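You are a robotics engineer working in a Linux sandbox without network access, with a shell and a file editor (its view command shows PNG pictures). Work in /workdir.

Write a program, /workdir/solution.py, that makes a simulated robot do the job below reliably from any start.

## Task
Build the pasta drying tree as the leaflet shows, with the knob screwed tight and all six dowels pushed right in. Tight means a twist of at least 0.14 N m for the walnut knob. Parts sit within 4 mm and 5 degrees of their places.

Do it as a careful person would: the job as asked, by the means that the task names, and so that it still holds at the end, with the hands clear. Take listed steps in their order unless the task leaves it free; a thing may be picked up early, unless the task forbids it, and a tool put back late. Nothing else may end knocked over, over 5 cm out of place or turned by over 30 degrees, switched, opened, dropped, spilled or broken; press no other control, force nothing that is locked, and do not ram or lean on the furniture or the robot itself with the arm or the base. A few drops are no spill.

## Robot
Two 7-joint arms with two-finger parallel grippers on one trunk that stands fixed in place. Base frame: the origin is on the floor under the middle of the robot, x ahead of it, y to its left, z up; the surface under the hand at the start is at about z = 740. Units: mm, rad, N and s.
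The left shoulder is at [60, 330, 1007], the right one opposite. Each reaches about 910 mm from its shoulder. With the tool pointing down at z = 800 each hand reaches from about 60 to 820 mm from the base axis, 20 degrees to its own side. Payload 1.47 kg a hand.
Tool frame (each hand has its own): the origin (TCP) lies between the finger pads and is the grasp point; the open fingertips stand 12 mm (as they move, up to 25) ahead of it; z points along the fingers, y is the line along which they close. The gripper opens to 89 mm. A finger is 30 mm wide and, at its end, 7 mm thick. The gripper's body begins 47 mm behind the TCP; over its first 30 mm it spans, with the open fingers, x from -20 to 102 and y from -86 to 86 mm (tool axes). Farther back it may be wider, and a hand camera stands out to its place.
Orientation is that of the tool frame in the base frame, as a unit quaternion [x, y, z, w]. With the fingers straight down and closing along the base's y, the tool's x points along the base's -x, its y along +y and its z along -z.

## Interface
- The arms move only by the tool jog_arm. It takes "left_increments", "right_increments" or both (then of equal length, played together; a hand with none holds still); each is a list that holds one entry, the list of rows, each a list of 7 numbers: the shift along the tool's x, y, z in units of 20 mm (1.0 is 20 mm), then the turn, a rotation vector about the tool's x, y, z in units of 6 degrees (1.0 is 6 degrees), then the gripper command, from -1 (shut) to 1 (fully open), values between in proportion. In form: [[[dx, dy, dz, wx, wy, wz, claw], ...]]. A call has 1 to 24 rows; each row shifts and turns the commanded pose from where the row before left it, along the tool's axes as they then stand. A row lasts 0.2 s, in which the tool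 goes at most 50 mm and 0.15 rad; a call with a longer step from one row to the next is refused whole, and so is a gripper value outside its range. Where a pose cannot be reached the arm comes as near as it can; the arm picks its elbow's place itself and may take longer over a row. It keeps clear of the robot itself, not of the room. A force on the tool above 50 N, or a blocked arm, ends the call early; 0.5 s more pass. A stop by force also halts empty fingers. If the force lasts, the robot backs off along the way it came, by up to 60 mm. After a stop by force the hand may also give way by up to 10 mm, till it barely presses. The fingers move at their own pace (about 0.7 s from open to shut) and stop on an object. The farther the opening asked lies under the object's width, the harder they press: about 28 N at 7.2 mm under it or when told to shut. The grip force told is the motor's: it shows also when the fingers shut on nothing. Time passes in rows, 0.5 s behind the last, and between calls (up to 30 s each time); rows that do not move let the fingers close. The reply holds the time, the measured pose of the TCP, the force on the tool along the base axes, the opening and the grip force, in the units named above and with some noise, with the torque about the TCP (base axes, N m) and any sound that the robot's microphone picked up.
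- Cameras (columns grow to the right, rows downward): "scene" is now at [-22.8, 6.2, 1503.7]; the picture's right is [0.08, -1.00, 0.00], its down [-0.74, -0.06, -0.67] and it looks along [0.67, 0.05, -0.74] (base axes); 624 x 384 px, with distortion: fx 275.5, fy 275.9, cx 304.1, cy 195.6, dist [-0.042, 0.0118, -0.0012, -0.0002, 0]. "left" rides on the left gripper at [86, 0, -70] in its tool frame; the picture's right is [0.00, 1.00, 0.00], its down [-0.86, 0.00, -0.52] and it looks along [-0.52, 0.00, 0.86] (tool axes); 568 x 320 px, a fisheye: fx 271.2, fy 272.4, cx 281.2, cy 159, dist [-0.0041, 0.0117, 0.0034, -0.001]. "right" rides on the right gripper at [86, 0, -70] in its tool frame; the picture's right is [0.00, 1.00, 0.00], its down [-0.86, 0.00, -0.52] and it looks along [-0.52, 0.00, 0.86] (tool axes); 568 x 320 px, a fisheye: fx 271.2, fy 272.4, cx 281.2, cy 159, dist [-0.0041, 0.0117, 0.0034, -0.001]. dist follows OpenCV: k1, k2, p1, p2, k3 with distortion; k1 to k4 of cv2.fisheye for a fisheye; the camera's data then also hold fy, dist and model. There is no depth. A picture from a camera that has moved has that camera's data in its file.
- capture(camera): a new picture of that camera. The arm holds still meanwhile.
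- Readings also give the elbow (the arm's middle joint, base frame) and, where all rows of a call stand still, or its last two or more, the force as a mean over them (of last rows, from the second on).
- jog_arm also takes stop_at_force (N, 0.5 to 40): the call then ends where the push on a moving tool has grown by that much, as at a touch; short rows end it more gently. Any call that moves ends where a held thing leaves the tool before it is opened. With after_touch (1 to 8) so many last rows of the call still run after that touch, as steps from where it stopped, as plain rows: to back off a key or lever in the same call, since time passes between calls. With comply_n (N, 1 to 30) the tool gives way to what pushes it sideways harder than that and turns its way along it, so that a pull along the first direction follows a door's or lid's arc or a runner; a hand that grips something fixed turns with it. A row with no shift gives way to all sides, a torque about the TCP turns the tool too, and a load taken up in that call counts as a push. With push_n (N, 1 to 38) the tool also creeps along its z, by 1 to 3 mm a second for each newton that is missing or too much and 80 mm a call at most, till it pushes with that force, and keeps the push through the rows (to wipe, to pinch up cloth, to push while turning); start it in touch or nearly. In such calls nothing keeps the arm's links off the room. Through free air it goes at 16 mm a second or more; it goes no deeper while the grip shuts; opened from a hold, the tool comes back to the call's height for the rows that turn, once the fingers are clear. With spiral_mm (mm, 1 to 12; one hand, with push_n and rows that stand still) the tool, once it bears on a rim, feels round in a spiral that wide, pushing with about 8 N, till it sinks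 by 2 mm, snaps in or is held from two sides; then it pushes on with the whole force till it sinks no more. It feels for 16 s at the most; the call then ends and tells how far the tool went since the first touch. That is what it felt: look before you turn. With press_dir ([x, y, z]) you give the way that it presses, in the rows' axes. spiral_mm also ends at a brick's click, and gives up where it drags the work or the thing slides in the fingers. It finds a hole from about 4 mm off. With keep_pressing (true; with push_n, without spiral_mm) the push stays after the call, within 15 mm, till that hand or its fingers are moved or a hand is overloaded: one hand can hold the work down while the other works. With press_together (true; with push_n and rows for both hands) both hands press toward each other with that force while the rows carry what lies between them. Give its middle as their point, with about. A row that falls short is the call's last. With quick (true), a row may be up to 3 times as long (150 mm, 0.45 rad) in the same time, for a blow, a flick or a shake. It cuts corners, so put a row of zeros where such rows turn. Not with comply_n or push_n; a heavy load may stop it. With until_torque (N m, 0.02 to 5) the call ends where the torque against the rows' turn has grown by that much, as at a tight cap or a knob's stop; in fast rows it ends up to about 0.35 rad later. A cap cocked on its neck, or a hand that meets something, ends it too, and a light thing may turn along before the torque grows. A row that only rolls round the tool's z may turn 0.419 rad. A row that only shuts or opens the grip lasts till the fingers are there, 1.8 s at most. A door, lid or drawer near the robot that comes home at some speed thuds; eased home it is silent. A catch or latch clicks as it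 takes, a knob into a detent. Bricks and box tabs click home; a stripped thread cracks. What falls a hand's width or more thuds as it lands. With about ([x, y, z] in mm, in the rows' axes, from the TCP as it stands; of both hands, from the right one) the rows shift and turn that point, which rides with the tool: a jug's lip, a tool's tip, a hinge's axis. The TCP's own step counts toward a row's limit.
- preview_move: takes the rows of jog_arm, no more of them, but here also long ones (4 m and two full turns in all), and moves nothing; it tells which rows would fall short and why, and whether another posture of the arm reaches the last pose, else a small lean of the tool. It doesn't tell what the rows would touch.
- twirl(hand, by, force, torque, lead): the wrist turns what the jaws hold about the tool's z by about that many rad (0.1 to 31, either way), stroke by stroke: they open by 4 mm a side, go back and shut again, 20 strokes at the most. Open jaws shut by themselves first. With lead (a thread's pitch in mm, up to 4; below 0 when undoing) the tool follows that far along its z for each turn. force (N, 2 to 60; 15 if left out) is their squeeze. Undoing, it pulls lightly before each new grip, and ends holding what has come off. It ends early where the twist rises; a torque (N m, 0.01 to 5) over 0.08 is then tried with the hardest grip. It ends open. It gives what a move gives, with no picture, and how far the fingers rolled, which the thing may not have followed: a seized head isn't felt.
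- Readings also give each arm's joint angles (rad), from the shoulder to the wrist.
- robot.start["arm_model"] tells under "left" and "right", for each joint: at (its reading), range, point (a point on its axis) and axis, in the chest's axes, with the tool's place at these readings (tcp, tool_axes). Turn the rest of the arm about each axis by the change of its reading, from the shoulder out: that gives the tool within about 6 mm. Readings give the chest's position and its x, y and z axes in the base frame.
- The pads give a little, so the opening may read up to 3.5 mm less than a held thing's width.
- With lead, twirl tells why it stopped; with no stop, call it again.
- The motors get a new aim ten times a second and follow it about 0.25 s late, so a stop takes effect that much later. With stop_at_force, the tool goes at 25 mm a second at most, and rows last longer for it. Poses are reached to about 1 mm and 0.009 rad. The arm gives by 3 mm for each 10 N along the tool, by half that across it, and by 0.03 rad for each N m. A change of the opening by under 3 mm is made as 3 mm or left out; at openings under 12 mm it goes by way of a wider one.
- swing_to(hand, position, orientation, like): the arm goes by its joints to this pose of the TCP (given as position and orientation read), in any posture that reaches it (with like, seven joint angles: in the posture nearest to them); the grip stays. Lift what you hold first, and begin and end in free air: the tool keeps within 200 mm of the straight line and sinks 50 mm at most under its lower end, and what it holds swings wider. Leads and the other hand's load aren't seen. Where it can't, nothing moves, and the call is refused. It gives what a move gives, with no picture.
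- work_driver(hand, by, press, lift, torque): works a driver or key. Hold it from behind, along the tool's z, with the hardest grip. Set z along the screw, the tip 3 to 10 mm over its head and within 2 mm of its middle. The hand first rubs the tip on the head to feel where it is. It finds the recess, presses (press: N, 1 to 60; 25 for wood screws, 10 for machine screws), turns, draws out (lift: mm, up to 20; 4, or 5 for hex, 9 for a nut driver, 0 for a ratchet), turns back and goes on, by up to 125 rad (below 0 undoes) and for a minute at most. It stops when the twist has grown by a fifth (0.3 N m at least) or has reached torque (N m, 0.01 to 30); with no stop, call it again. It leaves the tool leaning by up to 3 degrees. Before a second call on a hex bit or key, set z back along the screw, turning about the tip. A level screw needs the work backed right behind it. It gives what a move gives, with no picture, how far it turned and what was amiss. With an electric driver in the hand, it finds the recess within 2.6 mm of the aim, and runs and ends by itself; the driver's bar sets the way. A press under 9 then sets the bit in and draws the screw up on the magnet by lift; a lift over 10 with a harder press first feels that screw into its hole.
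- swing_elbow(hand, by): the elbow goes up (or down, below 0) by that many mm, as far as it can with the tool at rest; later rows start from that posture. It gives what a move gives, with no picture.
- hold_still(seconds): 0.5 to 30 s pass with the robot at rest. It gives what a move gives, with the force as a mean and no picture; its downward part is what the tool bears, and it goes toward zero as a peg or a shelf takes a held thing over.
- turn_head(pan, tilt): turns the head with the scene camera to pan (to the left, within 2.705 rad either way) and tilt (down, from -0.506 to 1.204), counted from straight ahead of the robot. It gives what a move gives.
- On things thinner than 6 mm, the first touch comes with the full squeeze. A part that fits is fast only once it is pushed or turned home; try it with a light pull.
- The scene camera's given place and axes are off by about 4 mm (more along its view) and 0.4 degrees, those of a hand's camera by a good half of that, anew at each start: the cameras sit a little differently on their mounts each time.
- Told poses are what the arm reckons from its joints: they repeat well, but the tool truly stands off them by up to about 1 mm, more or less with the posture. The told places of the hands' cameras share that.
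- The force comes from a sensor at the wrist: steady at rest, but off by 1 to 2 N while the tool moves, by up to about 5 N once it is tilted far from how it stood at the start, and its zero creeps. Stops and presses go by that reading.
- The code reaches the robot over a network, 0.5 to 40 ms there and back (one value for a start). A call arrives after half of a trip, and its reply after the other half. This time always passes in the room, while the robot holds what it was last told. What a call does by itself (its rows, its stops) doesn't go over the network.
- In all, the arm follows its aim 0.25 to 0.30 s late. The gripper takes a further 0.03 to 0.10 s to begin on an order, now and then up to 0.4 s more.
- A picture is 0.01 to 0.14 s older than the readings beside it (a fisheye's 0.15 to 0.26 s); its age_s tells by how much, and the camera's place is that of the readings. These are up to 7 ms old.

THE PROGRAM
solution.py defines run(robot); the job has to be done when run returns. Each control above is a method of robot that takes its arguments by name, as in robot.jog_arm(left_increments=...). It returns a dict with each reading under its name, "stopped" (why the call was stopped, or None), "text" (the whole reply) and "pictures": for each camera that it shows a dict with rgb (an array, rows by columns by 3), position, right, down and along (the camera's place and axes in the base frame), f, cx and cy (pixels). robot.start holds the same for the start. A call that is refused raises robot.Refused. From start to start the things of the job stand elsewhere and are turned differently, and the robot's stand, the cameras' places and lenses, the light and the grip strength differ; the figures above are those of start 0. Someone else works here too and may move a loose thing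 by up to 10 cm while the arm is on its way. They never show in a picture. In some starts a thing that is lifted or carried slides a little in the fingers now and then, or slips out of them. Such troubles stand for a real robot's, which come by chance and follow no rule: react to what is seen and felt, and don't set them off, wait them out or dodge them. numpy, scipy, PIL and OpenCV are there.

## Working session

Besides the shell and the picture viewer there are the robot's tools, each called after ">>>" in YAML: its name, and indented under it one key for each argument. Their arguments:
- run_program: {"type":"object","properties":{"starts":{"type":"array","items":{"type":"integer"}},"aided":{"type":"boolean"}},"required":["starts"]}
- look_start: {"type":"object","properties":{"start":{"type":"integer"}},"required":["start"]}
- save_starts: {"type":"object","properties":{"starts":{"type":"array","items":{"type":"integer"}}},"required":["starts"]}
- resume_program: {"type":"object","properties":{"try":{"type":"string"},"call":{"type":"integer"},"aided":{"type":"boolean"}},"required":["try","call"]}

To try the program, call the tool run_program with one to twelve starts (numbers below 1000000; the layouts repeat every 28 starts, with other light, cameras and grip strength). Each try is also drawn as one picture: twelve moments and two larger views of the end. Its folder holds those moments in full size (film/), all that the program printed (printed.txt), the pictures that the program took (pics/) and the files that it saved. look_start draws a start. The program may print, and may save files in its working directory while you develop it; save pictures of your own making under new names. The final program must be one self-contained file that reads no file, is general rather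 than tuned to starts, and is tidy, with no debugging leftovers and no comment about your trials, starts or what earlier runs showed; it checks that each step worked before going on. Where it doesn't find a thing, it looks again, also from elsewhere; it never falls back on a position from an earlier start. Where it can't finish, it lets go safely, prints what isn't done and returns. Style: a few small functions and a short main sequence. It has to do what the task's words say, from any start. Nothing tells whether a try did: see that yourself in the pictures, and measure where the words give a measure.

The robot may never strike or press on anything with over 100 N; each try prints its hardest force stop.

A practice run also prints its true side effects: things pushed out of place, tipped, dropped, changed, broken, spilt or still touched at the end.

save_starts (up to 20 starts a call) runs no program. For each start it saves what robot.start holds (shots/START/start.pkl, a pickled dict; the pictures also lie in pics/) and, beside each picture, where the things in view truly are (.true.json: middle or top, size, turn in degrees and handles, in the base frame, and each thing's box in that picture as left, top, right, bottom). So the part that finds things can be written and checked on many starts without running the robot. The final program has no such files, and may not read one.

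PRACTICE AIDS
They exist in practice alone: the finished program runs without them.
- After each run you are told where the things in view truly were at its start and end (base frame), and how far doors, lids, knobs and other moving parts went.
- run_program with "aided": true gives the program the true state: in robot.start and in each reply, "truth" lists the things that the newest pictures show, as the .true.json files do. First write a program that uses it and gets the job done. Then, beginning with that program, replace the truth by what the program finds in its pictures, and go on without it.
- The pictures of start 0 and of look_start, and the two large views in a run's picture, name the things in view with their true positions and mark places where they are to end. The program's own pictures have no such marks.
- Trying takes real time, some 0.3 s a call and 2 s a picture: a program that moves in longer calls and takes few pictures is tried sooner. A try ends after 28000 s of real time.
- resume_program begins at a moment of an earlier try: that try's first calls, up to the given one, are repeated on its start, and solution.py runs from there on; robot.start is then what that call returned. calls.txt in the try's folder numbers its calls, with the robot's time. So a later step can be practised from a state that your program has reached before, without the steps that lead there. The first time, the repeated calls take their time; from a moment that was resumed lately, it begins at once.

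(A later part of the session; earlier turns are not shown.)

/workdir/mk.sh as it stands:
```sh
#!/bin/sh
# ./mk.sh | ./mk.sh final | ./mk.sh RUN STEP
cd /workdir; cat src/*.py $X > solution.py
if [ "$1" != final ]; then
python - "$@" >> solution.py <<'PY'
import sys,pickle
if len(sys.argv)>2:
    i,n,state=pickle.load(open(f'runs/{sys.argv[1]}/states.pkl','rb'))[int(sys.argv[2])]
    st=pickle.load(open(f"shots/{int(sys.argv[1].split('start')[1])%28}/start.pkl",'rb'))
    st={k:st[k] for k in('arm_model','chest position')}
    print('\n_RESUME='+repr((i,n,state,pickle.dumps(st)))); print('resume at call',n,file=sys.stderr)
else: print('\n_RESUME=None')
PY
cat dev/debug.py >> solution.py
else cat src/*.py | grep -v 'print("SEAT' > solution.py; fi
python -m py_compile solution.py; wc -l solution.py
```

```bash
cd /workdir; grep -a -v "FIT\|swing_to\|hold_still" runs/057_start339/log.txt | cut -c1-190 | head -120; grep -a FIT runs/057_start339/log.txt | awk '{print $1,$4,$5,$7}' | sort -k1,1n -k4,4nr | awk '!s[$1]++{print}'
```

```text
46 == STEP 2 push_on cpu0 pic0 hub
72 ## Setback: resumed
73 t115/0.4 jog_arm l grip<let_go<free_hands  [ 329.6  619.8 1079.9] F [ 0.3  0.4 -1.4] M [0.04, -0.03, -0.02] w 88.7 STOP stopped in row 1 (right hand): the held thing left the tool; the co
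74 t117/1.6 jog_arm l go<let_go<free_hands  [ 308.6  598.4 1173.9] F [ 0.8  0.6 -1.9] M [0.03, 0.01, 0.0] w 88.7  
75 t118/1.1 jog_arm r grip<let_go<free_hands  [ 757.4 -511.3 1078.7] F [-0.6 -0.6 -0.4] M [0.03, -0.08, 0.18] w 22.0  
76 t120/1.6 jog_arm r go<let_go<free_hands  [ 743.4 -464.2 1157.2] F [-0.7 -1.  -0.3] M [0.07, -0.09, 0.21] w 22.0  
83 t129/0.7 turn_head r outlooks<survey {'pan': 0, 'tilt': 0.85} [ 330.2 -619.7 1080. ] F [-0.3 -0.5  0. ] M [0.07, -0.06, 0.1] w 22.0  
84    truth scene foot [624, -81, 772] 170/0; post [624, -81, 922] -70/0; hub [738, -530, 780] -130/90; dowel [544, 193, 757] -11/90; dowel [583, 185, 757] -11/90; dowel [622, 177, 757] -11/
84 ## SEAT sighting foot 0.91 [622.5 -85.  740. ] 0.0
84 ## SEAT sighting rest 0.99 [642.5 170.  740. ] 78.0
84 ## SEAT sighting hub 0.45 [ 777.5 -572.5  740. ] 0.0
84 ## SEAT sighting knob 0.85 [ 695. -425.  740.] 0.0
85 t131/1.9 turn_head r outlooks<survey {'pan': 0.25, 'tilt': 0.75} [ 330.2 -619.7 1080. ] F [-0.5 -0.3 -0.2] M [0.04, -0.09, 0.09] w 22.0  
86    truth scene foot [624, -81, 772] 170/0; post [624, -81, 922] -70/0; hub [738, -530, 780] -130/90; dowel [544, 193, 757] -11/90; dowel [583, 185, 757] -11/90; dowel [622, 177, 757] -11/
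86 ## SEAT sighting hub 0.48 [ 775. -565.  740.] 0.0
93    truth left foot [624, -81, 772] 170/0; post [624, -81, 922] -70/0; hub [738, -530, 780] -130/90; dowel [544, 193, 757] -11/90; dowel [583, 185, 757] -11/90; dowel [622, 177, 757] -11/9
99 ## SEAT sighting hub 0.33 [955.  237.5 740. ] 0.0
100 t148/1.2 jog_arm r grip<open<outlooks<survey  [ 330.1 -619.5 1079.9] F [-0.4 -0.3 -0.2] M [0.03, -0.1, 0.09] w 88.7  
107    truth right foot [624, -81, 772] 170/0; post [624, -81, 922] -70/0; hub [738, -530, 780] -130/90; dowel [544, 193, 757] -11/90; dowel [583, 185, 757] -11/90; dowel [622, 177, 757] -11
113 ## SEAT sighting hub 0.3 [955.  217.5 740. ] 0.0
120    truth right foot [624, -81, 772] 170/0; post [624, -81, 922] -70/0; hub [738, -530, 780] -130/90; dowel [544, 193, 757] -11/90; dowel [583, 185, 757] -11/90; dowel [622, 177, 757] -11
120 ## Setback: the hub is not where it was
121 t177/3.1 jog_arm l grip<let_go<free_hands  [ 330.1  619.9 1080.3] F [ 0.7  0.2 -1.5] M [0.07, 0.03, 0.03] w 88.7  
122 t179/1.9 jog_arm l go<let_go<free_hands  [ 309.1  598.9 1174.6] F [ 1.   0.3 -1. ] M [0.03, 0.09, 0.03] w 88.7  
123 t181/1.7 jog_arm r grip<let_go<free_hands  [ 732.5 -490.7  844.7] F [-0.2 -0.3  0.3] M [0.05, -0.04, 0.04] w 88.7  
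124 t183/1.9 jog_arm r go<let_go<free_hands  [ 723.  -474.3  944.2] F [-0.3 -0.5  0. ] M [0.06, -0.05, 0.06] w 88.7  
133 t195/1.2 turn_head r outlooks<survey {'pan': 0, 'tilt': 0.85} [ 329.9 -620.1 1080. ] F [-0.5 -0.1 -0.1] M [0.03, -0.09, 0.08] w 88.7  
134    truth scene foot [624, -81, 772] 170/0; post [624, -81, 922] -70/0; hub [738, -530, 780] -130/90; dowel [544, 193, 757] -11/90; dowel [583, 185, 757] -11/90; dowel [622, 177, 757] -11
134 ## SEAT sighting foot 0.92 [622.5 -82.5 740. ] 0.0
134 ## SEAT sighting rest 0.99 [642.5 170.  740. ] 78.0
134 ## SEAT sighting hub 0.45 [ 772.5 -572.5  740. ] 0.0
134 ## SEAT sighting knob 0.85 [ 695. -425.  740.] 0.0
135 t197/2.1 turn_head r outlooks<survey {'pan': 0.25, 'tilt': 0.75} [ 329.9 -620.1 1080. ] F [-0.5 -0.2  0. ] M [0.03, -0.09, 0.09] w 88.7  
136    truth scene foot [624, -81, 772] 170/0; post [624, -81, 922] -70/0; hub [738, -530, 780] -130/90; dowel [544, 193, 757] -11/90; dowel [583, 185, 757] -11/90; dowel [622, 177, 757] -11
136 ## SEAT sighting hub 0.47 [ 780.  -567.5  740. ] 0.0
143    truth left foot [624, -81, 772] 170/0; post [624, -81, 922] -70/0; hub [738, -530, 780] -130/90; dowel [544, 193, 757] -11/90; dowel [583, 185, 757] -11/90; dowel [622, 177, 757] -11/
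149 ## SEAT sighting hub 0.33 [957.5 237.5 740. ] 0.0
156    truth right foot [624, -81, 772] 170/0; post [624, -81, 922] -70/0; hub [738, -530, 780] -130/90; dowel [544, 193, 757] -11/90; dowel [583, 185, 757] -11/90; dowel [622, 177, 757] -11
162 ## SEAT sighting hub 0.29 [955.  217.5 740. ] 0.0
168    truth right foot [624, -81, 772] 170/0; post [624, -81, 922] -70/0; hub [738, -530, 780] -130/90; dowel [544, 193, 757] -11/90; dowel [583, 185, 757] -11/90; dowel [622, 177, 757] -11
168 ## Setback: the hub is not where it was
169 t239/4.1 jog_arm l grip<let_go<free_hands  [ 330.4  620.3 1080.3] F [ 1.2 -0.1 -1.2] M [0.08, 0.1, 0.06] w 88.7  
170 t241/1.6 jog_arm l go<let_go<free_hands  [ 308.6  598.8 1174.1] F [ 1.   0.1 -1.3] M [0.07, 0.09, 0.04] w 88.7  
171 t243/1.4 jog_arm r grip<let_go<free_hands  [ 693.2 -643.9  816.1] F [-0.2 -0.7 -0.7] M [0.14, -0.22, 0.09] w 88.7  
172 t245/1.5 jog_arm r go<let_go<free_hands  [ 636.1 -679.6  866.9] F [-0.4 -0.7 -0.7] M [0.13, -0.24, 0.1] w 88.7  
180 t254/1.0 turn_head r outlooks<survey {'pan': 0, 'tilt': 0.85} [ 329.9 -620.4 1079.8] F [-0.4 -0.1 -0.1] M [0.02, -0.09, 0.07] w 88.7  
181    truth scene foot [624, -81, 772] 170/0; post [624, -81, 922] -70/0; hub [738, -530, 780] -130/90; dowel [544, 193, 757] -11/90; dowel [583, 185, 757] -11/90; dowel [622, 177, 757] -11
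181 ## SEAT sighting foot 0.92 [622.5 -80.  740. ] 0.0
181 ## SEAT sighting rest 0.99 [642.5 170.  740. ] 78.0
181 ## SEAT sighting hub 0.44 [ 775.  -572.5  740. ] 0.0
181 ## SEAT sighting knob 0.86 [ 695. -425.  740.] 0.0
182 t256/1.6 turn_head r outlooks<survey {'pan': 0.25, 'tilt': 0.75} [ 329.9 -620.4 1079.8] F [-0.2 -0.2  0. ] M [0.04, -0.06, 0.07] w 88.7  
183    truth scene foot [624, -81, 772] 170/0; post [624, -81, 922] -70/0; hub [738, -530, 780] -130/90; dowel [544, 193, 757] -11/90; dowel [583, 185, 757] -11/90; dowel [622, 177, 757] -11
183 ## SEAT sighting hub 0.47 [ 780.  -567.5  740. ] 0.0
190    truth left foot [624, -81, 772] 170/0; post [624, -81, 922] -70/0; hub [738, -530, 780] -130/90; dowel [544, 193, 757] -11/90; dowel [583, 185, 757] -11/90; dowel [622, 177, 757] -11/
196 ## SEAT sighting hub 0.32 [955. 240. 740.] 0.0
203    truth right foot [624, -81, 772] 170/0; post [624, -81, 922] -70/0; hub [738, -530, 780] -130/90; dowel [544, 193, 757] -11/90; dowel [583, 185, 757] -11/90; dowel [622, 177, 757] -11
209 ## SEAT sighting hub 0.22 [745. 390. 740.] 0.0
216    truth right foot [624, -81, 772] 170/0; post [624, -81, 922] -70/0; hub [738, -530, 780] -130/90; dowel [544, 193, 757] -11/90; dowel [583, 185, 757] -11/90; dowel [622, 177, 757] -11
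216 ## SEAT top 97.37042 370.8325 [0.9 0.2 0.4]
222    truth right foot [624, -81, 772] 170/0; post [624, -81, 922] -70/0; hub [738, -530, 780] -130/90; dowel [544, 193, 757] -11/90; dowel [583, 185, 757] -11/90; dowel [622, 177, 757] -11
223 t302/1.1 jog_arm r grip<pick_up<take<push_on<push_on  [ 722.  -474.   868.8] F [-0.5 -0.1  0.1] M [0.02, -0.04, 0.11] w 88.7  
224 t303/1.3 jog_arm r go<pick_up<take<push_on<push_on  [ 733.1 -500.9  821.3] F [-0.6 -0.1  0.1] M [0.02, -0.05, 0.11] w 88.7  
225 t306/2.1 jog_arm r go<pick_up<take<push_on<push_on {'stop_at_force': 7} [ 740.9 -520.3  787.8] F [-0.7 -0.2  0.2] M [0.03, -0.06, 0.13] w 88.7  
226    truth right foot [624, -81, 772] 170/0; post [624, -81, 922] -70/0; hub [738, -530, 780] -130/90; dowel [544, 193, 757] -11/90; dowel [583, 185, 757] -11/90; dowel [622, 177, 757] -11
227 t308/3.0 jog_arm r grip<pick_up<take<push_on<push_on  [ 741.  -520.2  787.8] F [-0.3 -0.1  0.2] M [0.03, -0.02, 0.11] w 80.0  
228 t310/3.2 jog_arm r go<pick_up<take<push_on<push_on  [ 740.9 -520.3  855.8] F [-0.5 -0.4 -0.1] M [0.04, -0.05, 0.11] w 0.0 STOP stopped in row 6 (right hand): the held thing left the tool
228 ## Setback: the hub has slipped out of the fingers
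229 t312/1.8 jog_arm l grip<let_go<free_hands  [ 330.1  620.2 1079.4] F [ 0.8 -0.4 -1.1] M [0.12, 0.06, 0.06] w 88.7  
230 t314/1.9 jog_arm l go<let_go<free_hands  [ 308.9  598.1 1174.2] F [ 1.2  0.1 -1.2] M [0.07, 0.11, 0.06] w 88.7  
231 t316/1.3 jog_arm r grip<let_go<free_hands  [ 740.9 -520.4  856.1] F [-0.5 -0.3  0.1] M [0.04, -0.05, 0.11] w 22.0  
232 t318/1.6 jog_arm r go<let_go<free_hands  [ 721.1 -473.9  936.3] F [-0.5 -0.4  0.2] M [0.06, -0.04, 0.11] w 22.0  
239 t328/1.1 turn_head r outlooks<survey {'pan': 0, 'tilt': 0.85} [ 330.7 -619.4 1079.4] F [-0.7 -0.2  0. ] M [0.04, -0.11, 0.1] w 22.0  
240    truth scene foot [624, -81, 772] 170/0; post [624, -81, 922] -70/0; hub [731, -579, 758] -97/0; dowel [544, 193, 757] -11/90; dowel [583, 185, 757] -11/90; dowel [622, 177, 757] -11/9
240 ## SEAT sighting foot 0.92 [622.5 -82.5 740. ] 0.0
240 ## SEAT sighting rest 0.99 [642.5 170.  740. ] 78.0
240 ## SEAT sighting hub 0.69 [ 717.5 -580.   740. ] 0.0
240 ## SEAT sighting knob 0.86 [ 695. -425.  740.] 0.0
241 t332/3.6 jog_arm r grip<open<find_hub_top<take<push_on  [ 329.9 -620.3 1080.5] F [-0.6 -0.1 -0.1] M [0.02, -0.11, 0.09] w 88.7  
248    truth right foot [624, -81, 772] 170/0; post [624, -81, 922] -70/0; hub [731, -579, 758] -97/0; dowel [544, 193, 757] -11/90; dowel [583, 185, 757] -11/90; dowel [622, 177, 757] -11/9
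248 ## SEAT top 93.95269 226.42714 [ 0.7 -0.3  0.6]
255    truth right foot [624, -81, 772] 170/0; post [624, -81, 922] -70/0; hub [731, -579, 758] -97/0; dowel [544, 193, 757] -11/90; dowel [583, 185, 757] -11/90; dowel [622, 177, 757] -11/9
256 t350/1.2 jog_arm r grip<pick_up<take<push_on<push_on  [ 685.5 -573.6  848.7] F [-0.5 -0.5 -0.4] M [0.07, -0.18, 0.12] w 88.7  
257 t351/1.5 jog_arm r go<pick_up<take<push_on<push_on  [ 712.5 -575.6  801.4] F [-0.8 -0.2 -0.4] M [0.05, -0.19, 0.09] w 88.7  
258 t354/2.2 jog_arm r go<pick_up<take<push_on<push_on {'stop_at_force': 7} [ 730.8 -578.4  768.5] F [-0.6 -0.6 -0.5] M [0.08, -0.19, 0.13] w 88.7  
259    truth right foot [624, -81, 772] 170/0; post [624, -81, 922] -70/0; hub [731, -579, 758] -97/0; dowel [544, 193, 757] -11/90; dowel [583, 185, 757] -11/90; dowel [622, 177, 757] -11/9
260 t355/2.7 jog_arm r grip<pick_up<take<push_on<push_on  [ 730.8 -578.6  768.4] F [-1.  -0.7 -0.4] M [0.11, -0.22, 0.14] w 80.0  
261 t358/3.7 jog_arm r go<pick_up<take<push_on<push_on  [ 731.1 -578.4  838.4] F [-0.8 -0.7 -1.7] M [0.09, -0.22, 0.15] w 80.0  
263 ## Setback: the hub has slipped out of the fingers
264 t362/1.5 jog_arm l grip<let_go<free_hands  [ 330.   619.9 1080. ] F [ 0.8 -0.1 -1. ] M [0.07, 0.07, 0.04] w 88.7  
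265 t364/1.9 jog_arm l go<let_go<free_hands  [ 309.2  597.9 1174.2] F [ 0.9  0.3 -1.1] M [0.04, 0.07, 0.03] w 88.7  
266 t365/1.3 jog_arm r grip<let_go<free_hands  [ 724.3 -535.5  862.9] F [-0.6 -0.2 -0.3] M [0.04, -0.15, 0.06] w 22.0  
267 t367/1.9 jog_arm r go<let_go<free_hands  [ 690.9 -525.6  954. ] F [-0.4 -0.2 -0.4] M [0.04, -0.13, 0.05] w 22.0  
274 t375/0.9 turn_head r outlooks<survey {'pan': 0, 'tilt': 0.85} [ 329.9 -619.4 1079.9] F [-0.6 -0.4  0. ] M [0.06, -0.09, 0.09] w 22.0  
275    truth scene foot [624, -81, 772] 170/0; post [624, -81, 922] -70/0; hub [712, -647, 758] 60/0; dowel [544, 193, 757] -11/90; dowel [583, 185, 757] -11/90; dowel [622, 177, 757] -11/90
275 ## SEAT sighting foot 0.92 [622.5 -85.  740. ] 0.0
275 ## SEAT sighting rest 0.99 [642.5 170.  740. ] 78.0
275 ## SEAT sighting hub 0.7 [ 702.5 -647.5  740. ] 0.0
275 ## SEAT sighting knob 0.86 [ 695. -425.  740.] 0.0
276 t378/2.9 jog_arm r grip<open<find_hub_top<take<push_on  [ 329.9 -619.3 1079.8] F [-0.6 -0.2  0. ] M [0.03, -0.09, 0.08] w 88.7  
282    truth right foot [624, -81, 772] 170/0; post [624, -81, 922] -70/0; hub [712, -647, 758] 60/0; dowel [544, 193, 757] -11/90; dowel [583, 185, 757] -11/90; dowel [622, 177, 757] -11/90
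282 ## SEAT top 110.64821 222.46927 [0.8 0.  0.6]
292    truth right foot [624, -81, 772] 170/0; post [624, -81, 922] -70/0; hub [712, -647, 758] 60/0; dowel [544, 193, 757] -11/90; dowel [583, 185, 757] -11/90; dowel [622, 177, 757] -11/90
293 t398/1.4 jog_arm r grip<pick_up<take<push_on<push_on  [ 711.9 -600.8  848. ] F [-0.8 -0.7  0. ] M [0.05, -0.03, 0.18] w 88.7  
294 t400/2.0 jog_arm r go<pick_up<take<push_on<push_on  [ 713.1 -627.2  802.4] F [-0.7 -0.7  0.2] M [0.09, -0.02, 0.17] w 88.7  
295 t403/2.2 jog_arm r go<pick_up<take<push_on<push_on {'stop_at_force': 7} [ 711.8 -647.1  768.3] F [-0.6 -0.5  0.2] M [0.07, 0.0, 0.15] w 88.7  
296    truth right foot [624, -81, 772] 170/0; post [624, -81, 922] -70/0; hub [712, -647, 758] 60/0; dowel [544, 193, 757] -11/90; dowel [583, 185, 757] -11/90; dowel [622, 177, 757] -11/90
297 t404/2.7 jog_arm r grip<pick_up<take<push_on<push_on  [ 712.3 -647.   768.5] F [-0.9 -0.9  2.7] M [0.21, -0.07, 0.16] w 80.0  
298 t406/3.6 jog_arm r go<pick_up<take<push_on<push_on  [ 712.7 -646.6  837.2] F [-0.7 -0.8 -1. ] M [0.09, -0.02, 0.17] w 80.0  
312    truth right foot [624, -81, 772] 170/0; post [624, -81, 922] -70/0; hub [636, -191, 1057] -131/0; dowel [544, 193, 757] -11/90; dowel [583, 185, 757] -11/90; dowel [622, 177, 757] -11
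313 t423/4.3 jog_arm r go<hold_over<push_on<push_on  [ 635.9 -190.8 1128.1] F [ 0.  -0.3 -1.8] M [0.12, -0.09, -0.01] w 80.0  
314 t426/3.4 jog_arm r go<hold_over<push_on<push_on  [ 623.9  -80.2 1129.4] F [ 0.2 -0.4 -1.9] M [0.15, -0.07, 0.02] w 80.0  
315    truth right foot [624, -81, 772] 170/0; post [624, -81, 922] -70/0; hub [624, -81, 1119] -128/2; dowel [544, 193, 757] -11/90; dowel [583, 185, 757] -11/90; dowel [622, 177, 757] -11/
316 t427/2.7 jog_arm r go<hold_over<push_on<push_on  [ 623.4  -81.5 1112.9] F [ 0.  -0.2 -1.8] M [0.12, -0.1, -0.01] w 80.0  
317 t428/1.8 jog_arm r go<hold_over<push_on<push_on  [ 623.6  -81.3 1112.6] F [ 0.1 -0.2 -2. ] M [0.14, -0.08, -0.01] w 80.0  
318 t449/41.3 jog_arm r press<push_on<push_on {'push_n': 20, 'press_dir': [-0.78, 0.01, 0.62], 'spiral_mm': 4} [ 624.4  -81.1 1062. ] F [0.  0.4 7.4] M [0.28, -0.07, 0.0] w 80.0  the right t
319 ## SEAT hub [-0.6 -0.  -0.8] [-0.3  0.2 -0.6]
320 t452/3.2 jog_arm r grip<let_go<push_on<push_on  [ 624.3  -81.  1062. ] F [ 0.4 -0.4 -0.8] M [0.16, -0.06, 0.02] w 88.7  
321 t454/1.8 jog_arm r go<let_go<push_on<push_on  [ 617.7 -128.9 1135.8] F [ 0.1 -0.4 -0.8] M [0.15, -0.09, -0.02] w 88.7  
120 block find<find_hub_top<take<push_on<push_on 0.35
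168 block find<find_hub_top<take<push_on<push_on 0.34
216 block find<find_hub_top<take<push_on<push_on 0.91
222 block find<pick_up<take<push_on<push_on 0.99
226 block find<pick_up<take<push_on<push_on 0.83
248 block find<find_hub_top<take<push_on<push_on 1.00
255 block find<pick_up<take<push_on<push_on 0.99
259 block find<pick_up<take<push_on<push_on 0.99
282 block find<find_hub_top<take<push_on<push_on 0.98
292 block find<pick_up<take<push_on<push_on 1.00
296 block find<pick_up<take<push_on<push_on 0.97
312 hub check_load<hold_over<push_on<push_on 0.97
315 hub check_load<hold_over<push_on<push_on 0.96
```

```bash
cd /workdir; ./mk.sh final; awk 'length>120' solution.py; grep -n "SEAT\|_log\|truth\|open(" solution.py; python -m pyflakes solution.py 2>&1 | head; cp solution.py /tmp/solution_058.py; rm -rf /tmp/src_058; cp -r src /tmp/src_058; cat dev/chk.py
```

```text
1428 solution.py
559:    def open(self):
747:                hand.open()
921:        hand.open()
1035:        hand.open()
1071:SEATS = {"post": ("foot", SOCKET_TOP - SOCKET_DEPTH, SOCKET_DEPTH, (-70, 125, 40)),
1078:    bench, (below, height, depth, viewpoint) = hand.bench, SEATS[name]
1110:        if (inv(seat) @ hand.tool @ hand.grasp)[2, 3] < SEATS[name][2] / 6:
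1129:    hand.open()
1140:    hand.open()
1202:    hand.open()
1322:    hand.open()
1371:    hand.open()
python3.13: No module named pyflakes
import numpy as np,sys
# hub x y yaw ; six dowel middles
def check(name,hub,ds):
    out=[]
    for d in np.reshape(ds,(6,3)):
        v=d[:2]-hub[:2]; r=np.hypot(*v); a=(np.degrees(np.arctan2(v[1],v[0]))-hub[2]+30)%60-30
        nom_r=40+74*np.cos(np.radians(8)); nom_z=1054+74*np.sin(np.radians(8))
        out.append((r-nom_r,np.linalg.norm([r-nom_r,np.radians(a)*r,d[2]-nom_z])))
    out=np.array(out); print(name,'out of hole by max %.1f'%out[:,0].max(),' off place max %.1f'%out[:,1].max())
for l in sys.stdin:
    n=list(map(float,l.split())); check(int(n[0]),np.array(n[1:4]),np.array(n[4:]))
```

>>> run_program:
  starts: [1024,1025,1026,1027,1028,1029,1030,1031,1032,1033,1034,1035]

```text
start 1024: the program ran to its end; ended at 1251 s after 849 calls; force stops 0; side effects: none; picture: runs/058_start1024/film.png
truly, at the start (base frame, mm): marble foot middle [706.0, -69.0, 772.0], turned -128.0 degrees; beech post middle [533.0, -404.0, 753.0], turned 79.0 degrees; six-sided hub middle [740.0, -495.0, 758.0], turned -125.0 degrees; birch dowel middle [568.0, 175.0, 757.0], turned 1.0 degrees; birch dowel middle [608.0, 176.0, 757.0], turned 1.0 degrees; birch dowel middle [648.0, 176.0, 757.0], turned 1.0 degrees; birch dowel middle [690.0, 177.0, 757.0], turned -179.0 degrees; birch dowel middle [728.0, 177.0, 757.0], turned 1.0 degrees; birch dowel middle [768.0, 178.0, 757.0], turned 1.0 degrees; walnut knob middle [674.0, -312.0, 758.0], turned 106.0 degrees; dowel rest middle [669.0, 177.0, 748.0], turned -89.0 degrees
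truly, at the end (base frame, mm): marble foot middle [591.0, -183.0, 772.0], turned -75.0 degrees; beech post middle [591.0, -183.0, 922.0], turned 44.0 degrees; six-sided hub middle [591.0, -183.0, 1052.0], turned 41.0 degrees; birch dowel middle [483.0, -147.0, 1062.0], turned 104.0 degrees; birch dowel middle [507.0, -259.0, 1062.0], turned 166.0 degrees; birch dowel middle [616.0, -293.0, 1062.0], turned -135.0 degrees; birch dowel middle [698.0, -218.0, 1063.0], turned 39.0 degrees; birch dowel middle [675.0, -108.0, 1062.0], turned -22.0 degrees; birch dowel middle [567.0, -72.0, 1064.0], turned 83.0 degrees; walnut knob middle [591.0, -183.0, 1088.0], turned 165.0 degrees
The drying tree is built.

start 1025: the program ran to its end; ended at 1416 s after 998 calls; force stops 0; side effects: none; picture: runs/058_start1025/film.png
truly, at the start (base frame, mm): marble foot middle [827.0, -46.0, 772.0], turned 100.0 degrees; beech post middle [590.0, -317.0, 753.0], turned 85.0 degrees; six-sided hub middle [650.0, -22.0, 758.0], turned 177.0 degrees; birch dowel middle [592.0, 323.0, 757.0], turned -29.0 degrees; birch dowel middle [627.0, 304.0, 757.0], turned -29.0 degrees; birch dowel middle [662.0, 284.0, 757.0], turned -29.0 degrees; birch dowel middle [698.0, 264.0, 757.0], turned 151.0 degrees; birch dowel middle [732.0, 246.0, 757.0], turned -29.0 degrees; birch dowel middle [767.0, 227.0, 757.0], turned -29.0 degrees; walnut knob middle [700.0, -442.0, 758.0], turned 90.0 degrees; dowel rest middle [680.0, 274.0, 748.0], turned -119.0 degrees
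truly, at the end (base frame, mm): marble foot middle [588.0, -182.0, 772.0], turned 105.0 degrees; beech post middle [588.0, -182.0, 922.0], turned 44.0 degrees; six-sided hub middle [588.0, -182.0, 1052.0], turned 162.0 degrees; birch dowel middle [480.0, -148.0, 1062.0], turned -139.0 degrees; birch dowel middle [504.0, -258.0, 1062.0], turned -81.0 degrees; birch dowel middle [613.0, -293.0, 1062.0], turned -18.0 degrees; birch dowel middle [696.0, -217.0, 1063.0], turned -77.0 degrees; birch dowel middle [673.0, -107.0, 1062.0], turned 103.0 degrees; birch dowel middle [566.0, -72.0, 1065.0], turned 155.0 degrees; walnut knob middle [588.0, -182.0, 1088.0], turned 164.0 degrees
The drying tree is built.

start 1026: the program ran to its end; ended at 1514 s after 1034 calls; force stops 0; side effects: none; picture: runs/058_start1026/film.png
truly, at the start (base frame, mm): marble foot middle [639.0, 23.0, 772.0], turned -70.0 degrees; beech post middle [464.0, -226.0, 753.0], turned 101.0 degrees; six-sided hub middle [589.0, -276.0, 758.0], turned -160.0 degrees; birch dowel middle [541.0, 272.0, 757.0], turned 10.0 degrees; birch dowel middle [580.0, 279.0, 757.0], turned 10.0 degrees; birch dowel middle [620.0, 286.0, 757.0], turned 10.0 degrees; birch dowel middle [660.0, 293.0, 757.0], turned -170.0 degrees; birch dowel middle [699.0, 300.0, 757.0], turned 10.0 degrees; birch dowel middle [738.0, 307.0, 757.0], turned 10.0 degrees; walnut knob middle [676.0, -217.0, 758.0], turned 0.0 degrees; dowel rest middle [640.0, 289.0, 748.0], turned -80.0 degrees
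truly, at the end (base frame, mm): marble foot middle [550.0, -184.0, 772.0], turned 45.0 degrees; beech post middle [549.0, -184.0, 922.0], turned 164.0 degrees; six-sided hub middle [549.0, -184.0, 1052.0], turned -18.0 degrees; birch dowel middle [441.0, -151.0, 1062.0], turned 108.0 degrees; birch dowel middle [467.0, -261.0, 1062.0], turned 163.0 degrees; birch dowel middle [575.0, -294.0, 1062.0], turned -137.0 degrees; birch dowel middle [658.0, -217.0, 1063.0], turned 39.0 degrees; birch dowel middle [632.0, -107.0, 1064.0], turned -13.0 degrees; birch dowel middle [524.0, -73.0, 1064.0], turned 50.0 degrees; walnut knob middle [549.0, -184.0, 1088.0], turned -135.0 degrees
Setback: the post is not where it was
Setback: the knob has slipped out of the fingers
The drying tree is built.

start 1027: the program ran to its end; ended at 1598 s after 1101 calls; force stops 0; side effects: none; picture: runs/058_start1027/film.png
truly, at the start (base frame, mm): marble foot middle [607.0, -128.0, 772.0], turned 149.0 degrees; beech post middle [428.0, -379.0, 753.0], turned 78.0 degrees; six-sided hub middle [659.0, -445.0, 758.0], turned -6.0 degrees; birch dowel middle [429.0, 259.0, 757.0], turned -20.0 degrees; birch dowel middle [467.0, 245.0, 757.0], turned -20.0 degrees; birch dowel middle [504.0, 232.0, 757.0], turned -20.0 degrees; birch dowel middle [543.0, 218.0, 757.0], turned 160.0 degrees; birch dowel middle [579.0, 205.0, 757.0], turned -20.0 degrees; birch dowel middle [617.0, 191.0, 757.0], turned -20.0 degrees; walnut knob middle [553.0, -343.0, 758.0], turned -6.0 degrees; dowel rest middle [524.0, 225.0, 748.0], turned -110.0 degrees
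truly, at the end (base frame, mm): marble foot middle [552.0, -173.0, 772.0], turned -135.0 degrees; beech post middle [552.0, -173.0, 922.0], turned 44.0 degrees; six-sided hub middle [552.0, -173.0, 1052.0], turned 102.0 degrees; birch dowel middle [444.0, -140.0, 1062.0], turned 104.0 degrees; birch dowel middle [468.0, -249.0, 1062.0], turned 160.0 degrees; birch dowel middle [526.0, -63.0, 1062.0], turned 166.0 degrees; birch dowel middle [661.0, -206.0, 1062.0], turned 44.0 degrees; birch dowel middle [577.0, -284.0, 1062.0], turned -19.0 degrees; birch dowel middle [636.0, -97.0, 1062.0], turned -21.0 degrees; walnut knob middle [552.0, -173.0, 1088.0], turned 43.0 degrees
Setback: the dowel has slipped out of the fingers
Setback: the dowel is not where it was
The drying tree is built.

start 1028: the program ran to its end; ended at 1305 s after 890 calls; force stops 0; side effects: none; picture: runs/058_start1028/film.png
truly, at the start (base frame, mm): marble foot middle [674.0, -326.0, 772.0], turned 149.0 degrees; beech post middle [487.0, -472.0, 753.0], turned 81.0 degrees; six-sided hub middle [565.0, -44.0, 758.0], turned -176.0 degrees; birch dowel middle [543.0, 133.0, 757.0], turned 1.0 degrees; birch dowel middle [583.0, 134.0, 757.0], turned 1.0 degrees; birch dowel middle [623.0, 134.0, 757.0], turned 1.0 degrees; birch dowel middle [664.0, 135.0, 757.0], turned -179.0 degrees; birch dowel middle [703.0, 136.0, 757.0], turned 1.0 degrees; birch dowel middle [743.0, 137.0, 757.0], turned 1.0 degrees; walnut knob middle [573.0, -503.0, 758.0], turned 112.0 degrees; dowel rest middle [643.0, 135.0, 748.0], turned -89.0 degrees
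truly, at the end (base frame, mm): marble foot middle [569.0, -196.0, 772.0], turned -135.0 degrees; beech post middle [569.0, -196.0, 922.0], turned 44.0 degrees; six-sided hub middle [569.0, -196.0, 1052.0], turned -138.0 degrees; birch dowel middle [461.0, -161.0, 1062.0], turned 102.0 degrees; birch dowel middle [485.0, -272.0, 1062.0], turned 162.0 degrees; birch dowel middle [594.0, -306.0, 1062.0], turned -137.0 degrees; birch dowel middle [677.0, -229.0, 1063.0], turned 39.0 degrees; birch dowel middle [653.0, -119.0, 1063.0], turned -15.0 degrees; birch dowel middle [544.0, -86.0, 1063.0], turned 44.0 degrees; walnut knob middle [569.0, -196.0, 1088.0], turned 157.0 degrees
The drying tree is built.

start 1029: the program ran to its end; ended at 1330 s after 917 calls; force stops 0; side effects: none; picture: runs/058_start1029/film.png
truly, at the start (base frame, mm): marble foot middle [721.0, 88.0, 772.0], turned 94.0 degrees; beech post middle [544.0, -147.0, 753.0], turned 94.0 degrees; six-sided hub middle [529.0, 88.0, 758.0], turned 53.0 degrees; birch dowel middle [534.0, 339.0, 757.0], turned -11.0 degrees; birch dowel middle [574.0, 331.0, 757.0], turned -11.0 degrees; birch dowel middle [613.0, 323.0, 757.0], turned -11.0 degrees; birch dowel middle [654.0, 316.0, 757.0], turned 169.0 degrees; birch dowel middle [692.0, 308.0, 757.0], turned -11.0 degrees; birch dowel middle [731.0, 301.0, 757.0], turned -11.0 degrees; walnut knob middle [773.0, -74.0, 758.0], turned 150.0 degrees; dowel rest middle [633.0, 319.0, 748.0], turned -101.0 degrees
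truly, at the end (base frame, mm): marble foot middle [548.0, -175.0, 772.0], turned 165.0 degrees; beech post middle [548.0, -175.0, 922.0], turned 104.0 degrees; six-sided hub middle [548.0, -175.0, 1052.0], turned 161.0 degrees; birch dowel middle [441.0, -138.0, 1062.0], turned -142.0 degrees; birch dowel middle [463.0, -250.0, 1062.0], turned 160.0 degrees; birch dowel middle [570.0, -286.0, 1063.0], turned -135.0 degrees; birch dowel middle [655.0, -210.0, 1062.0], turned 41.0 degrees; birch dowel middle [633.0, -100.0, 1062.0], turned 99.0 degrees; birch dowel middle [525.0, -64.0, 1063.0], turned 160.0 degrees; walnut knob middle [548.0, -175.0, 1088.0], turned -136.0 degrees
The drying tree is built.

start 1030: the program ran to its end; ended at 1262 s after 862 calls; force stops 0; side effects: none; picture: runs/058_start1030/film.png
truly, at the start (base frame, mm): marble foot middle [631.0, -133.0, 772.0], turned 2.0 degrees; beech post middle [514.0, -429.0, 753.0], turned 85.0 degrees; six-sided hub middle [824.0, -470.0, 758.0], turned 147.0 degrees; birch dowel middle [542.0, 141.0, 757.0], turned 5.0 degrees; birch dowel middle [582.0, 144.0, 757.0], turned 5.0 degrees; birch dowel middle [621.0, 148.0, 757.0], turned 5.0 degrees; birch dowel middle [663.0, 152.0, 757.0], turned -175.0 degrees; birch dowel middle [701.0, 155.0, 757.0], turned 5.0 degrees; birch dowel middle [741.0, 159.0, 757.0], turned 5.0 degrees; walnut knob middle [795.0, -150.0, 758.0], turned 71.0 degrees
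truly, at the end (base frame, mm): marble foot middle [564.0, -190.0, 772.0], turned 43.0 degrees; beech post middle [564.0, -190.0, 922.0], turned -17.0 degrees; six-sided hub middle [564.0, -190.0, 1052.0], turned 161.0 degrees; birch dowel middle [456.0, -155.0, 1062.0], turned 105.0 degrees; birch dowel middle [479.0, -265.0, 1062.0], turned 162.0 degrees; birch dowel middle [588.0, -301.0, 1063.0], turned -134.0 degrees; birch dowel middle [671.0, -226.0, 1063.0], turned 39.0 degrees; birch dowel middle [648.0, -114.0, 1062.0], turned -38.0 degrees; birch dowel middle [540.0, -79.0, 1062.0], turned 22.0 degrees; walnut knob middle [564.0, -190.0, 1088.0], turned 104.0 degrees
The drying tree is built.

start 1031: the program ran to its end; ended at 1341 s after 896 calls; force stops 0; side effects: none; picture: runs/058_start1031/film.png
truly, at the start (base frame, mm): marble foot middle [638.0, -68.0, 772.0], turned 80.0 degrees; beech post middle [615.0, -399.0, 753.0], turned 96.0 degrees; six-sided hub middle [799.0, -289.0, 758.0], turned 104.0 degrees; birch dowel middle [561.0, 250.0, 757.0], turned -8.0 degrees; birch dowel middle [601.0, 244.0, 757.0], turned -8.0 degrees; birch dowel middle [641.0, 239.0, 757.0], turned -8.0 degrees; birch dowel middle [681.0, 233.0, 757.0], turned 172.0 degrees; birch dowel middle [720.0, 227.0, 757.0], turned -8.0 degrees; birch dowel middle [759.0, 222.0, 757.0], turned -8.0 degrees; walnut knob middle [808.0, -101.0, 758.0], turned 39.0 degrees
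truly, at the end (base frame, mm): marble foot middle [586.0, -187.0, 772.0], turned 104.0 degrees; beech post middle [586.0, -187.0, 922.0], turned -17.0 degrees; six-sided hub middle [586.0, -186.0, 1052.0], turned 161.0 degrees; birch dowel middle [478.0, -152.0, 1062.0], turned 106.0 degrees; birch dowel middle [502.0, -263.0, 1062.0], turned 164.0 degrees; birch dowel middle [610.0, -297.0, 1062.0], turned -140.0 degrees; birch dowel middle [694.0, -220.0, 1062.0], turned 40.0 degrees; birch dowel middle [669.0, -110.0, 1063.0], turned 25.0 degrees; birch dowel middle [561.0, -76.0, 1062.0], turned 161.0 degrees; walnut knob middle [586.0, -187.0, 1088.0], turned 42.0 degrees
The drying tree is built.

start 1032: the program ran to its end; ended at 1277 s after 840 calls; force stops 0; side effects: none; picture: runs/058_start1032/film.png
truly, at the start (base frame, mm): marble foot middle [592.0, 73.0, 772.0], turned 88.0 degrees; beech post middle [404.0, -187.0, 753.0], turned 101.0 degrees; six-sided hub middle [613.0, -372.0, 758.0], turned -153.0 degrees; birch dowel middle [454.0, 335.0, 757.0], turned 3.0 degrees; birch dowel middle [494.0, 337.0, 757.0], turned 3.0 degrees; birch dowel middle [534.0, 339.0, 757.0], turned 3.0 degrees; birch dowel middle [575.0, 342.0, 757.0], turned -177.0 degrees; birch dowel middle [614.0, 344.0, 757.0], turned 3.0 degrees; birch dowel middle [654.0, 346.0, 757.0], turned 3.0 degrees; walnut knob middle [574.0, -178.0, 758.0], turned -106.0 degrees; dowel rest middle [555.0, 340.0, 748.0], turned -87.0 degrees
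truly, at the end (base frame, mm): marble foot middle [558.0, -182.0, 772.0], turned 164.0 degrees; beech post middle [558.0, -182.0, 922.0], turned 104.0 degrees; six-sided hub middle [558.0, -182.0, 1052.0], turned -18.0 degrees; birch dowel middle [450.0, -149.0, 1062.0], turned 104.0 degrees; birch dowel middle [475.0, -260.0, 1063.0], turned 166.0 degrees; birch dowel middle [583.0, -293.0, 1062.0], turned -135.0 degrees; birch dowel middle [666.0, -216.0, 1063.0], turned 40.0 degrees; birch dowel middle [641.0, -105.0, 1062.0], turned -16.0 degrees; birch dowel middle [533.0, -72.0, 1064.0], turned 48.0 degrees; walnut knob middle [558.0, -182.0, 1088.0], turned -16.0 degrees
The drying tree is built.

start 1033: the program ran to its end; ended at 1338 s after 883 calls; force stops 0; side effects: none; picture: runs/058_start1033/film.png
truly, at the start (base frame, mm): marble foot middle [597.0, -4.0, 772.0], turned 90.0 degrees; beech post middle [508.0, -266.0, 753.0], turned 89.0 degrees; six-sided hub middle [605.0, -356.0, 758.0], turned -143.0 degrees; birch dowel middle [500.0, 234.0, 757.0], turned 32.0 degrees; birch dowel middle [534.0, 255.0, 757.0], turned 32.0 degrees; birch dowel middle [568.0, 276.0, 757.0], turned 32.0 degrees; birch dowel middle [603.0, 298.0, 757.0], turned -148.0 degrees; birch dowel middle [636.0, 318.0, 757.0], turned 32.0 degrees; birch dowel middle [670.0, 339.0, 757.0], turned 32.0 degrees; walnut knob middle [776.0, -285.0, 758.0], turned -31.0 degrees; dowel rest middle [586.0, 287.0, 748.0], turned -58.0 degrees
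truly, at the end (base frame, mm): marble foot middle [561.0, -184.0, 772.0], turned 164.0 degrees; beech post middle [561.0, -184.0, 922.0], turned 103.0 degrees; six-sided hub middle [561.0, -184.0, 1052.0], turned 41.0 degrees; birch dowel middle [454.0, -146.0, 1062.0], turned 101.0 degrees; birch dowel middle [477.0, -260.0, 1062.0], turned 166.0 degrees; birch dowel middle [584.0, -294.0, 1062.0], turned -137.0 degrees; birch dowel middle [669.0, -218.0, 1063.0], turned 36.0 degrees; birch dowel middle [645.0, -108.0, 1063.0], turned -17.0 degrees; birch dowel middle [538.0, -73.0, 1062.0], turned 40.0 degrees; walnut knob middle [561.0, -184.0, 1088.0], turned -16.0 degrees
The drying tree is built.

start 1034: the program ran to its end; ended at 1205 s after 823 calls; force stops 0; side effects: none; picture: runs/058_start1034/film.png
truly, at the start (base frame, mm): marble foot middle [675.0, 24.0, 772.0], turned -24.0 degrees; beech post middle [474.0, -307.0, 753.0], turned 95.0 degrees; six-sided hub middle [651.0, -200.0, 758.0], turned 152.0 degrees; birch dowel middle [562.0, 270.0, 757.0], turned 20.0 degrees; birch dowel middle [600.0, 284.0, 757.0], turned 20.0 degrees; birch dowel middle [637.0, 297.0, 757.0], turned 20.0 degrees; birch dowel middle [676.0, 311.0, 757.0], turned -160.0 degrees; birch dowel middle [713.0, 324.0, 757.0], turned 20.0 degrees; birch dowel middle [750.0, 338.0, 757.0], turned 20.0 degrees; walnut knob middle [701.0, -356.0, 758.0], turned 126.0 degrees; dowel rest middle [657.0, 304.0, 748.0], turned -70.0 degrees
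truly, at the end (base frame, mm): marble foot middle [546.0, -174.0, 772.0], turned 44.0 degrees; beech post middle [546.0, -174.0, 922.0], turned 103.0 degrees; six-sided hub middle [546.0, -174.0, 1052.0], turned -79.0 degrees; birch dowel middle [438.0, -139.0, 1062.0], turned 102.0 degrees; birch dowel middle [462.0, -250.0, 1062.0], turned 166.0 degrees; birch dowel middle [568.0, -285.0, 1063.0], turned -135.0 degrees; birch dowel middle [653.0, -209.0, 1063.0], turned 41.0 degrees; birch dowel middle [630.0, -99.0, 1064.0], turned -15.0 degrees; birch dowel middle [524.0, -63.0, 1065.0], turned 47.0 degrees; walnut knob middle [546.0, -174.0, 1088.0], turned 164.0 degrees
The drying tree is built.

start 1035: the program ran to its end; ended at 1233 s after 837 calls; force stops 0; side effects: none; picture: runs/058_start1035/film.png
truly, at the start (base frame, mm): marble foot middle [657.0, 36.0, 772.0], turned -50.0 degrees; beech post middle [599.0, -266.0, 753.0], turned 86.0 degrees; six-sided hub middle [812.0, -196.0, 758.0], turned 115.0 degrees; birch dowel middle [594.0, 307.0, 757.0], turned 17.0 degrees; birch dowel middle [632.0, 318.0, 757.0], turned 17.0 degrees; birch dowel middle [670.0, 330.0, 757.0], turned 17.0 degrees; birch dowel middle [710.0, 343.0, 757.0], turned -163.0 degrees; birch dowel middle [747.0, 354.0, 757.0], turned 17.0 degrees; birch dowel middle [785.0, 366.0, 757.0], turned 17.0 degrees; walnut knob middle [694.0, -338.0, 758.0], turned 163.0 degrees
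truly, at the end (base frame, mm): marble foot middle [579.0, -184.0, 772.0], turned 45.0 degrees; beech post middle [579.0, -184.0, 922.0], turned 164.0 degrees; six-sided hub middle [579.0, -184.0, 1052.0], turned -138.0 degrees; birch dowel middle [470.0, -152.0, 1062.0], turned 106.0 degrees; birch dowel middle [496.0, -261.0, 1063.0], turned 170.0 degrees; birch dowel middle [604.0, -294.0, 1063.0], turned -133.0 degrees; birch dowel middle [687.0, -216.0, 1063.0], turned 35.0 degrees; birch dowel middle [661.0, -106.0, 1063.0], turned -16.0 degrees; birch dowel middle [554.0, -73.0, 1064.0], turned 46.0 degrees; walnut knob middle [579.0, -184.0, 1088.0], turned -75.0 degrees
The drying tree is built.
```

```bash
cd /workdir; cmp solution.py /tmp/solution_058.py && echo same; python dev/chk.py <<'EOF'
1024 591 -183 41 483 -147 1062 507 -259 1062 616 -293 1062 698 -218 1063 675 -108 1062 567 -72 1064
1025 588 -182 162 480 -148 1062 504 -258 1062 613 -293 1062 696 -217 1063 673 -107 1062 566 -72 1065
1026 549 -184 -18 441 -151 1062 467 -261 1062 575 -294 1062 658 -217 1063 632 -107 1064 524 -73 1064
1027 552 -173 102 444 -140 1062 468 -249 1062 526 -63 1062 661 -206 1062 577 -284 1062 636 -97 1062
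1028 569 -196 -138 461 -161 1062 485 -272 1062 594 -306 1062 677 -229 1063 653 -119 1063 544 -86 1063
1029 548 -175 161 441 -138 1062 463 -250 1062 570 -286 1063 655 -210 1062 633 -100 1062 525 -64 1063
1030 564 -190 161 456 -155 1062 479 -265 1062 588 -301 1063 671 -226 1063 648 -114 1062 540 -79 1062
1031 586 -186 161 478 -152 1062 502 -263 1062 610 -297 1062 694 -220 1062 669 -110 1063 561 -76 1062
1032 558 -182 -18 450 -149 1062 475 -260 1063 583 -293 1062 666 -216 1063 641 -105 1062 533 -72 1064
1033 561 -184 41 454 -146 1062 477 -260 1062 584 -294 1062 669 -218 1063 645 -108 1063 538 -73 1062
1034 546 -174 -79 438 -139 1062 462 -250 1062 568 -285 1063 653 -209 1063 630 -99 1064 524 -63 1065
1035 579 -184 -138 470 -152 1062 496 -261 1063 604 -294 1063 687 -216 1063 661 -106 1063 554 -73 1064
EOF
ls runs/058_start1027 runs/058_start1027/film; for d in runs/058_start*; do echo $d $(grep -c twirl $d/calls.txt) $(tr '\n' '|' < $d/printed.txt); done
```

```text
same
1024 out of hole by max 0.6  off place max 4.3
1025 out of hole by max 0.5  off place max 2.7
1026 out of hole by max 0.6  off place max 3.5
1027 out of hole by max 0.6  off place max 3.5
1028 out of hole by max 0.7  off place max 2.8
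1029 out of hole by max 0.1  off place max 3.0
1030 out of hole by max 0.3  off place max 3.3
1031 out of hole by max 0.7  off place max 4.3
1032 out of hole by max 0.6  off place max 3.1
1033 out of hole by max 0.3  off place max 3.3
1034 out of hole by max 0.2  off place max 3.2
1035 out of hole by max 0.5  off place max 4.0
runs/058_start1027:
calls.txt
film
film.png
pics
printed.txt
solution.py

runs/058_start1027/film:
00_0s.png
01_31s.png
02_78s.png
03_131s.png
04_204s.png
05_424s.png
06_647s.png
07_840s.png
08_1035s.png
09_1208s.png
10_1419s.png
11_1598s.png
runs/058_start1024 4 The drying tree is built.|
runs/058_start1025 4 The drying tree is built.|
runs/058_start1026 4 Setback: the post is not where it was|Setback: the knob has slipped out of the fingers|The drying tree is built.|
runs/058_start1027 4 Setback: the dowel has slipped out of the fingers|Setback: the dowel is not where it was|The drying tree is built.|
runs/058_start1028 4 The drying tree is built.|
runs/058_start1029 4 The drying tree is built.|
runs/058_start1030 4 The drying tree is built.|
runs/058_start1031 4 The drying tree is built.|
runs/058_start1032 4 The drying tree is built.|
runs/058_start1033 4 The drying tree is built.|
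runs/058_start1034 4 The drying tree is built.|
runs/058_start1035 4 The drying tree is built.|
```

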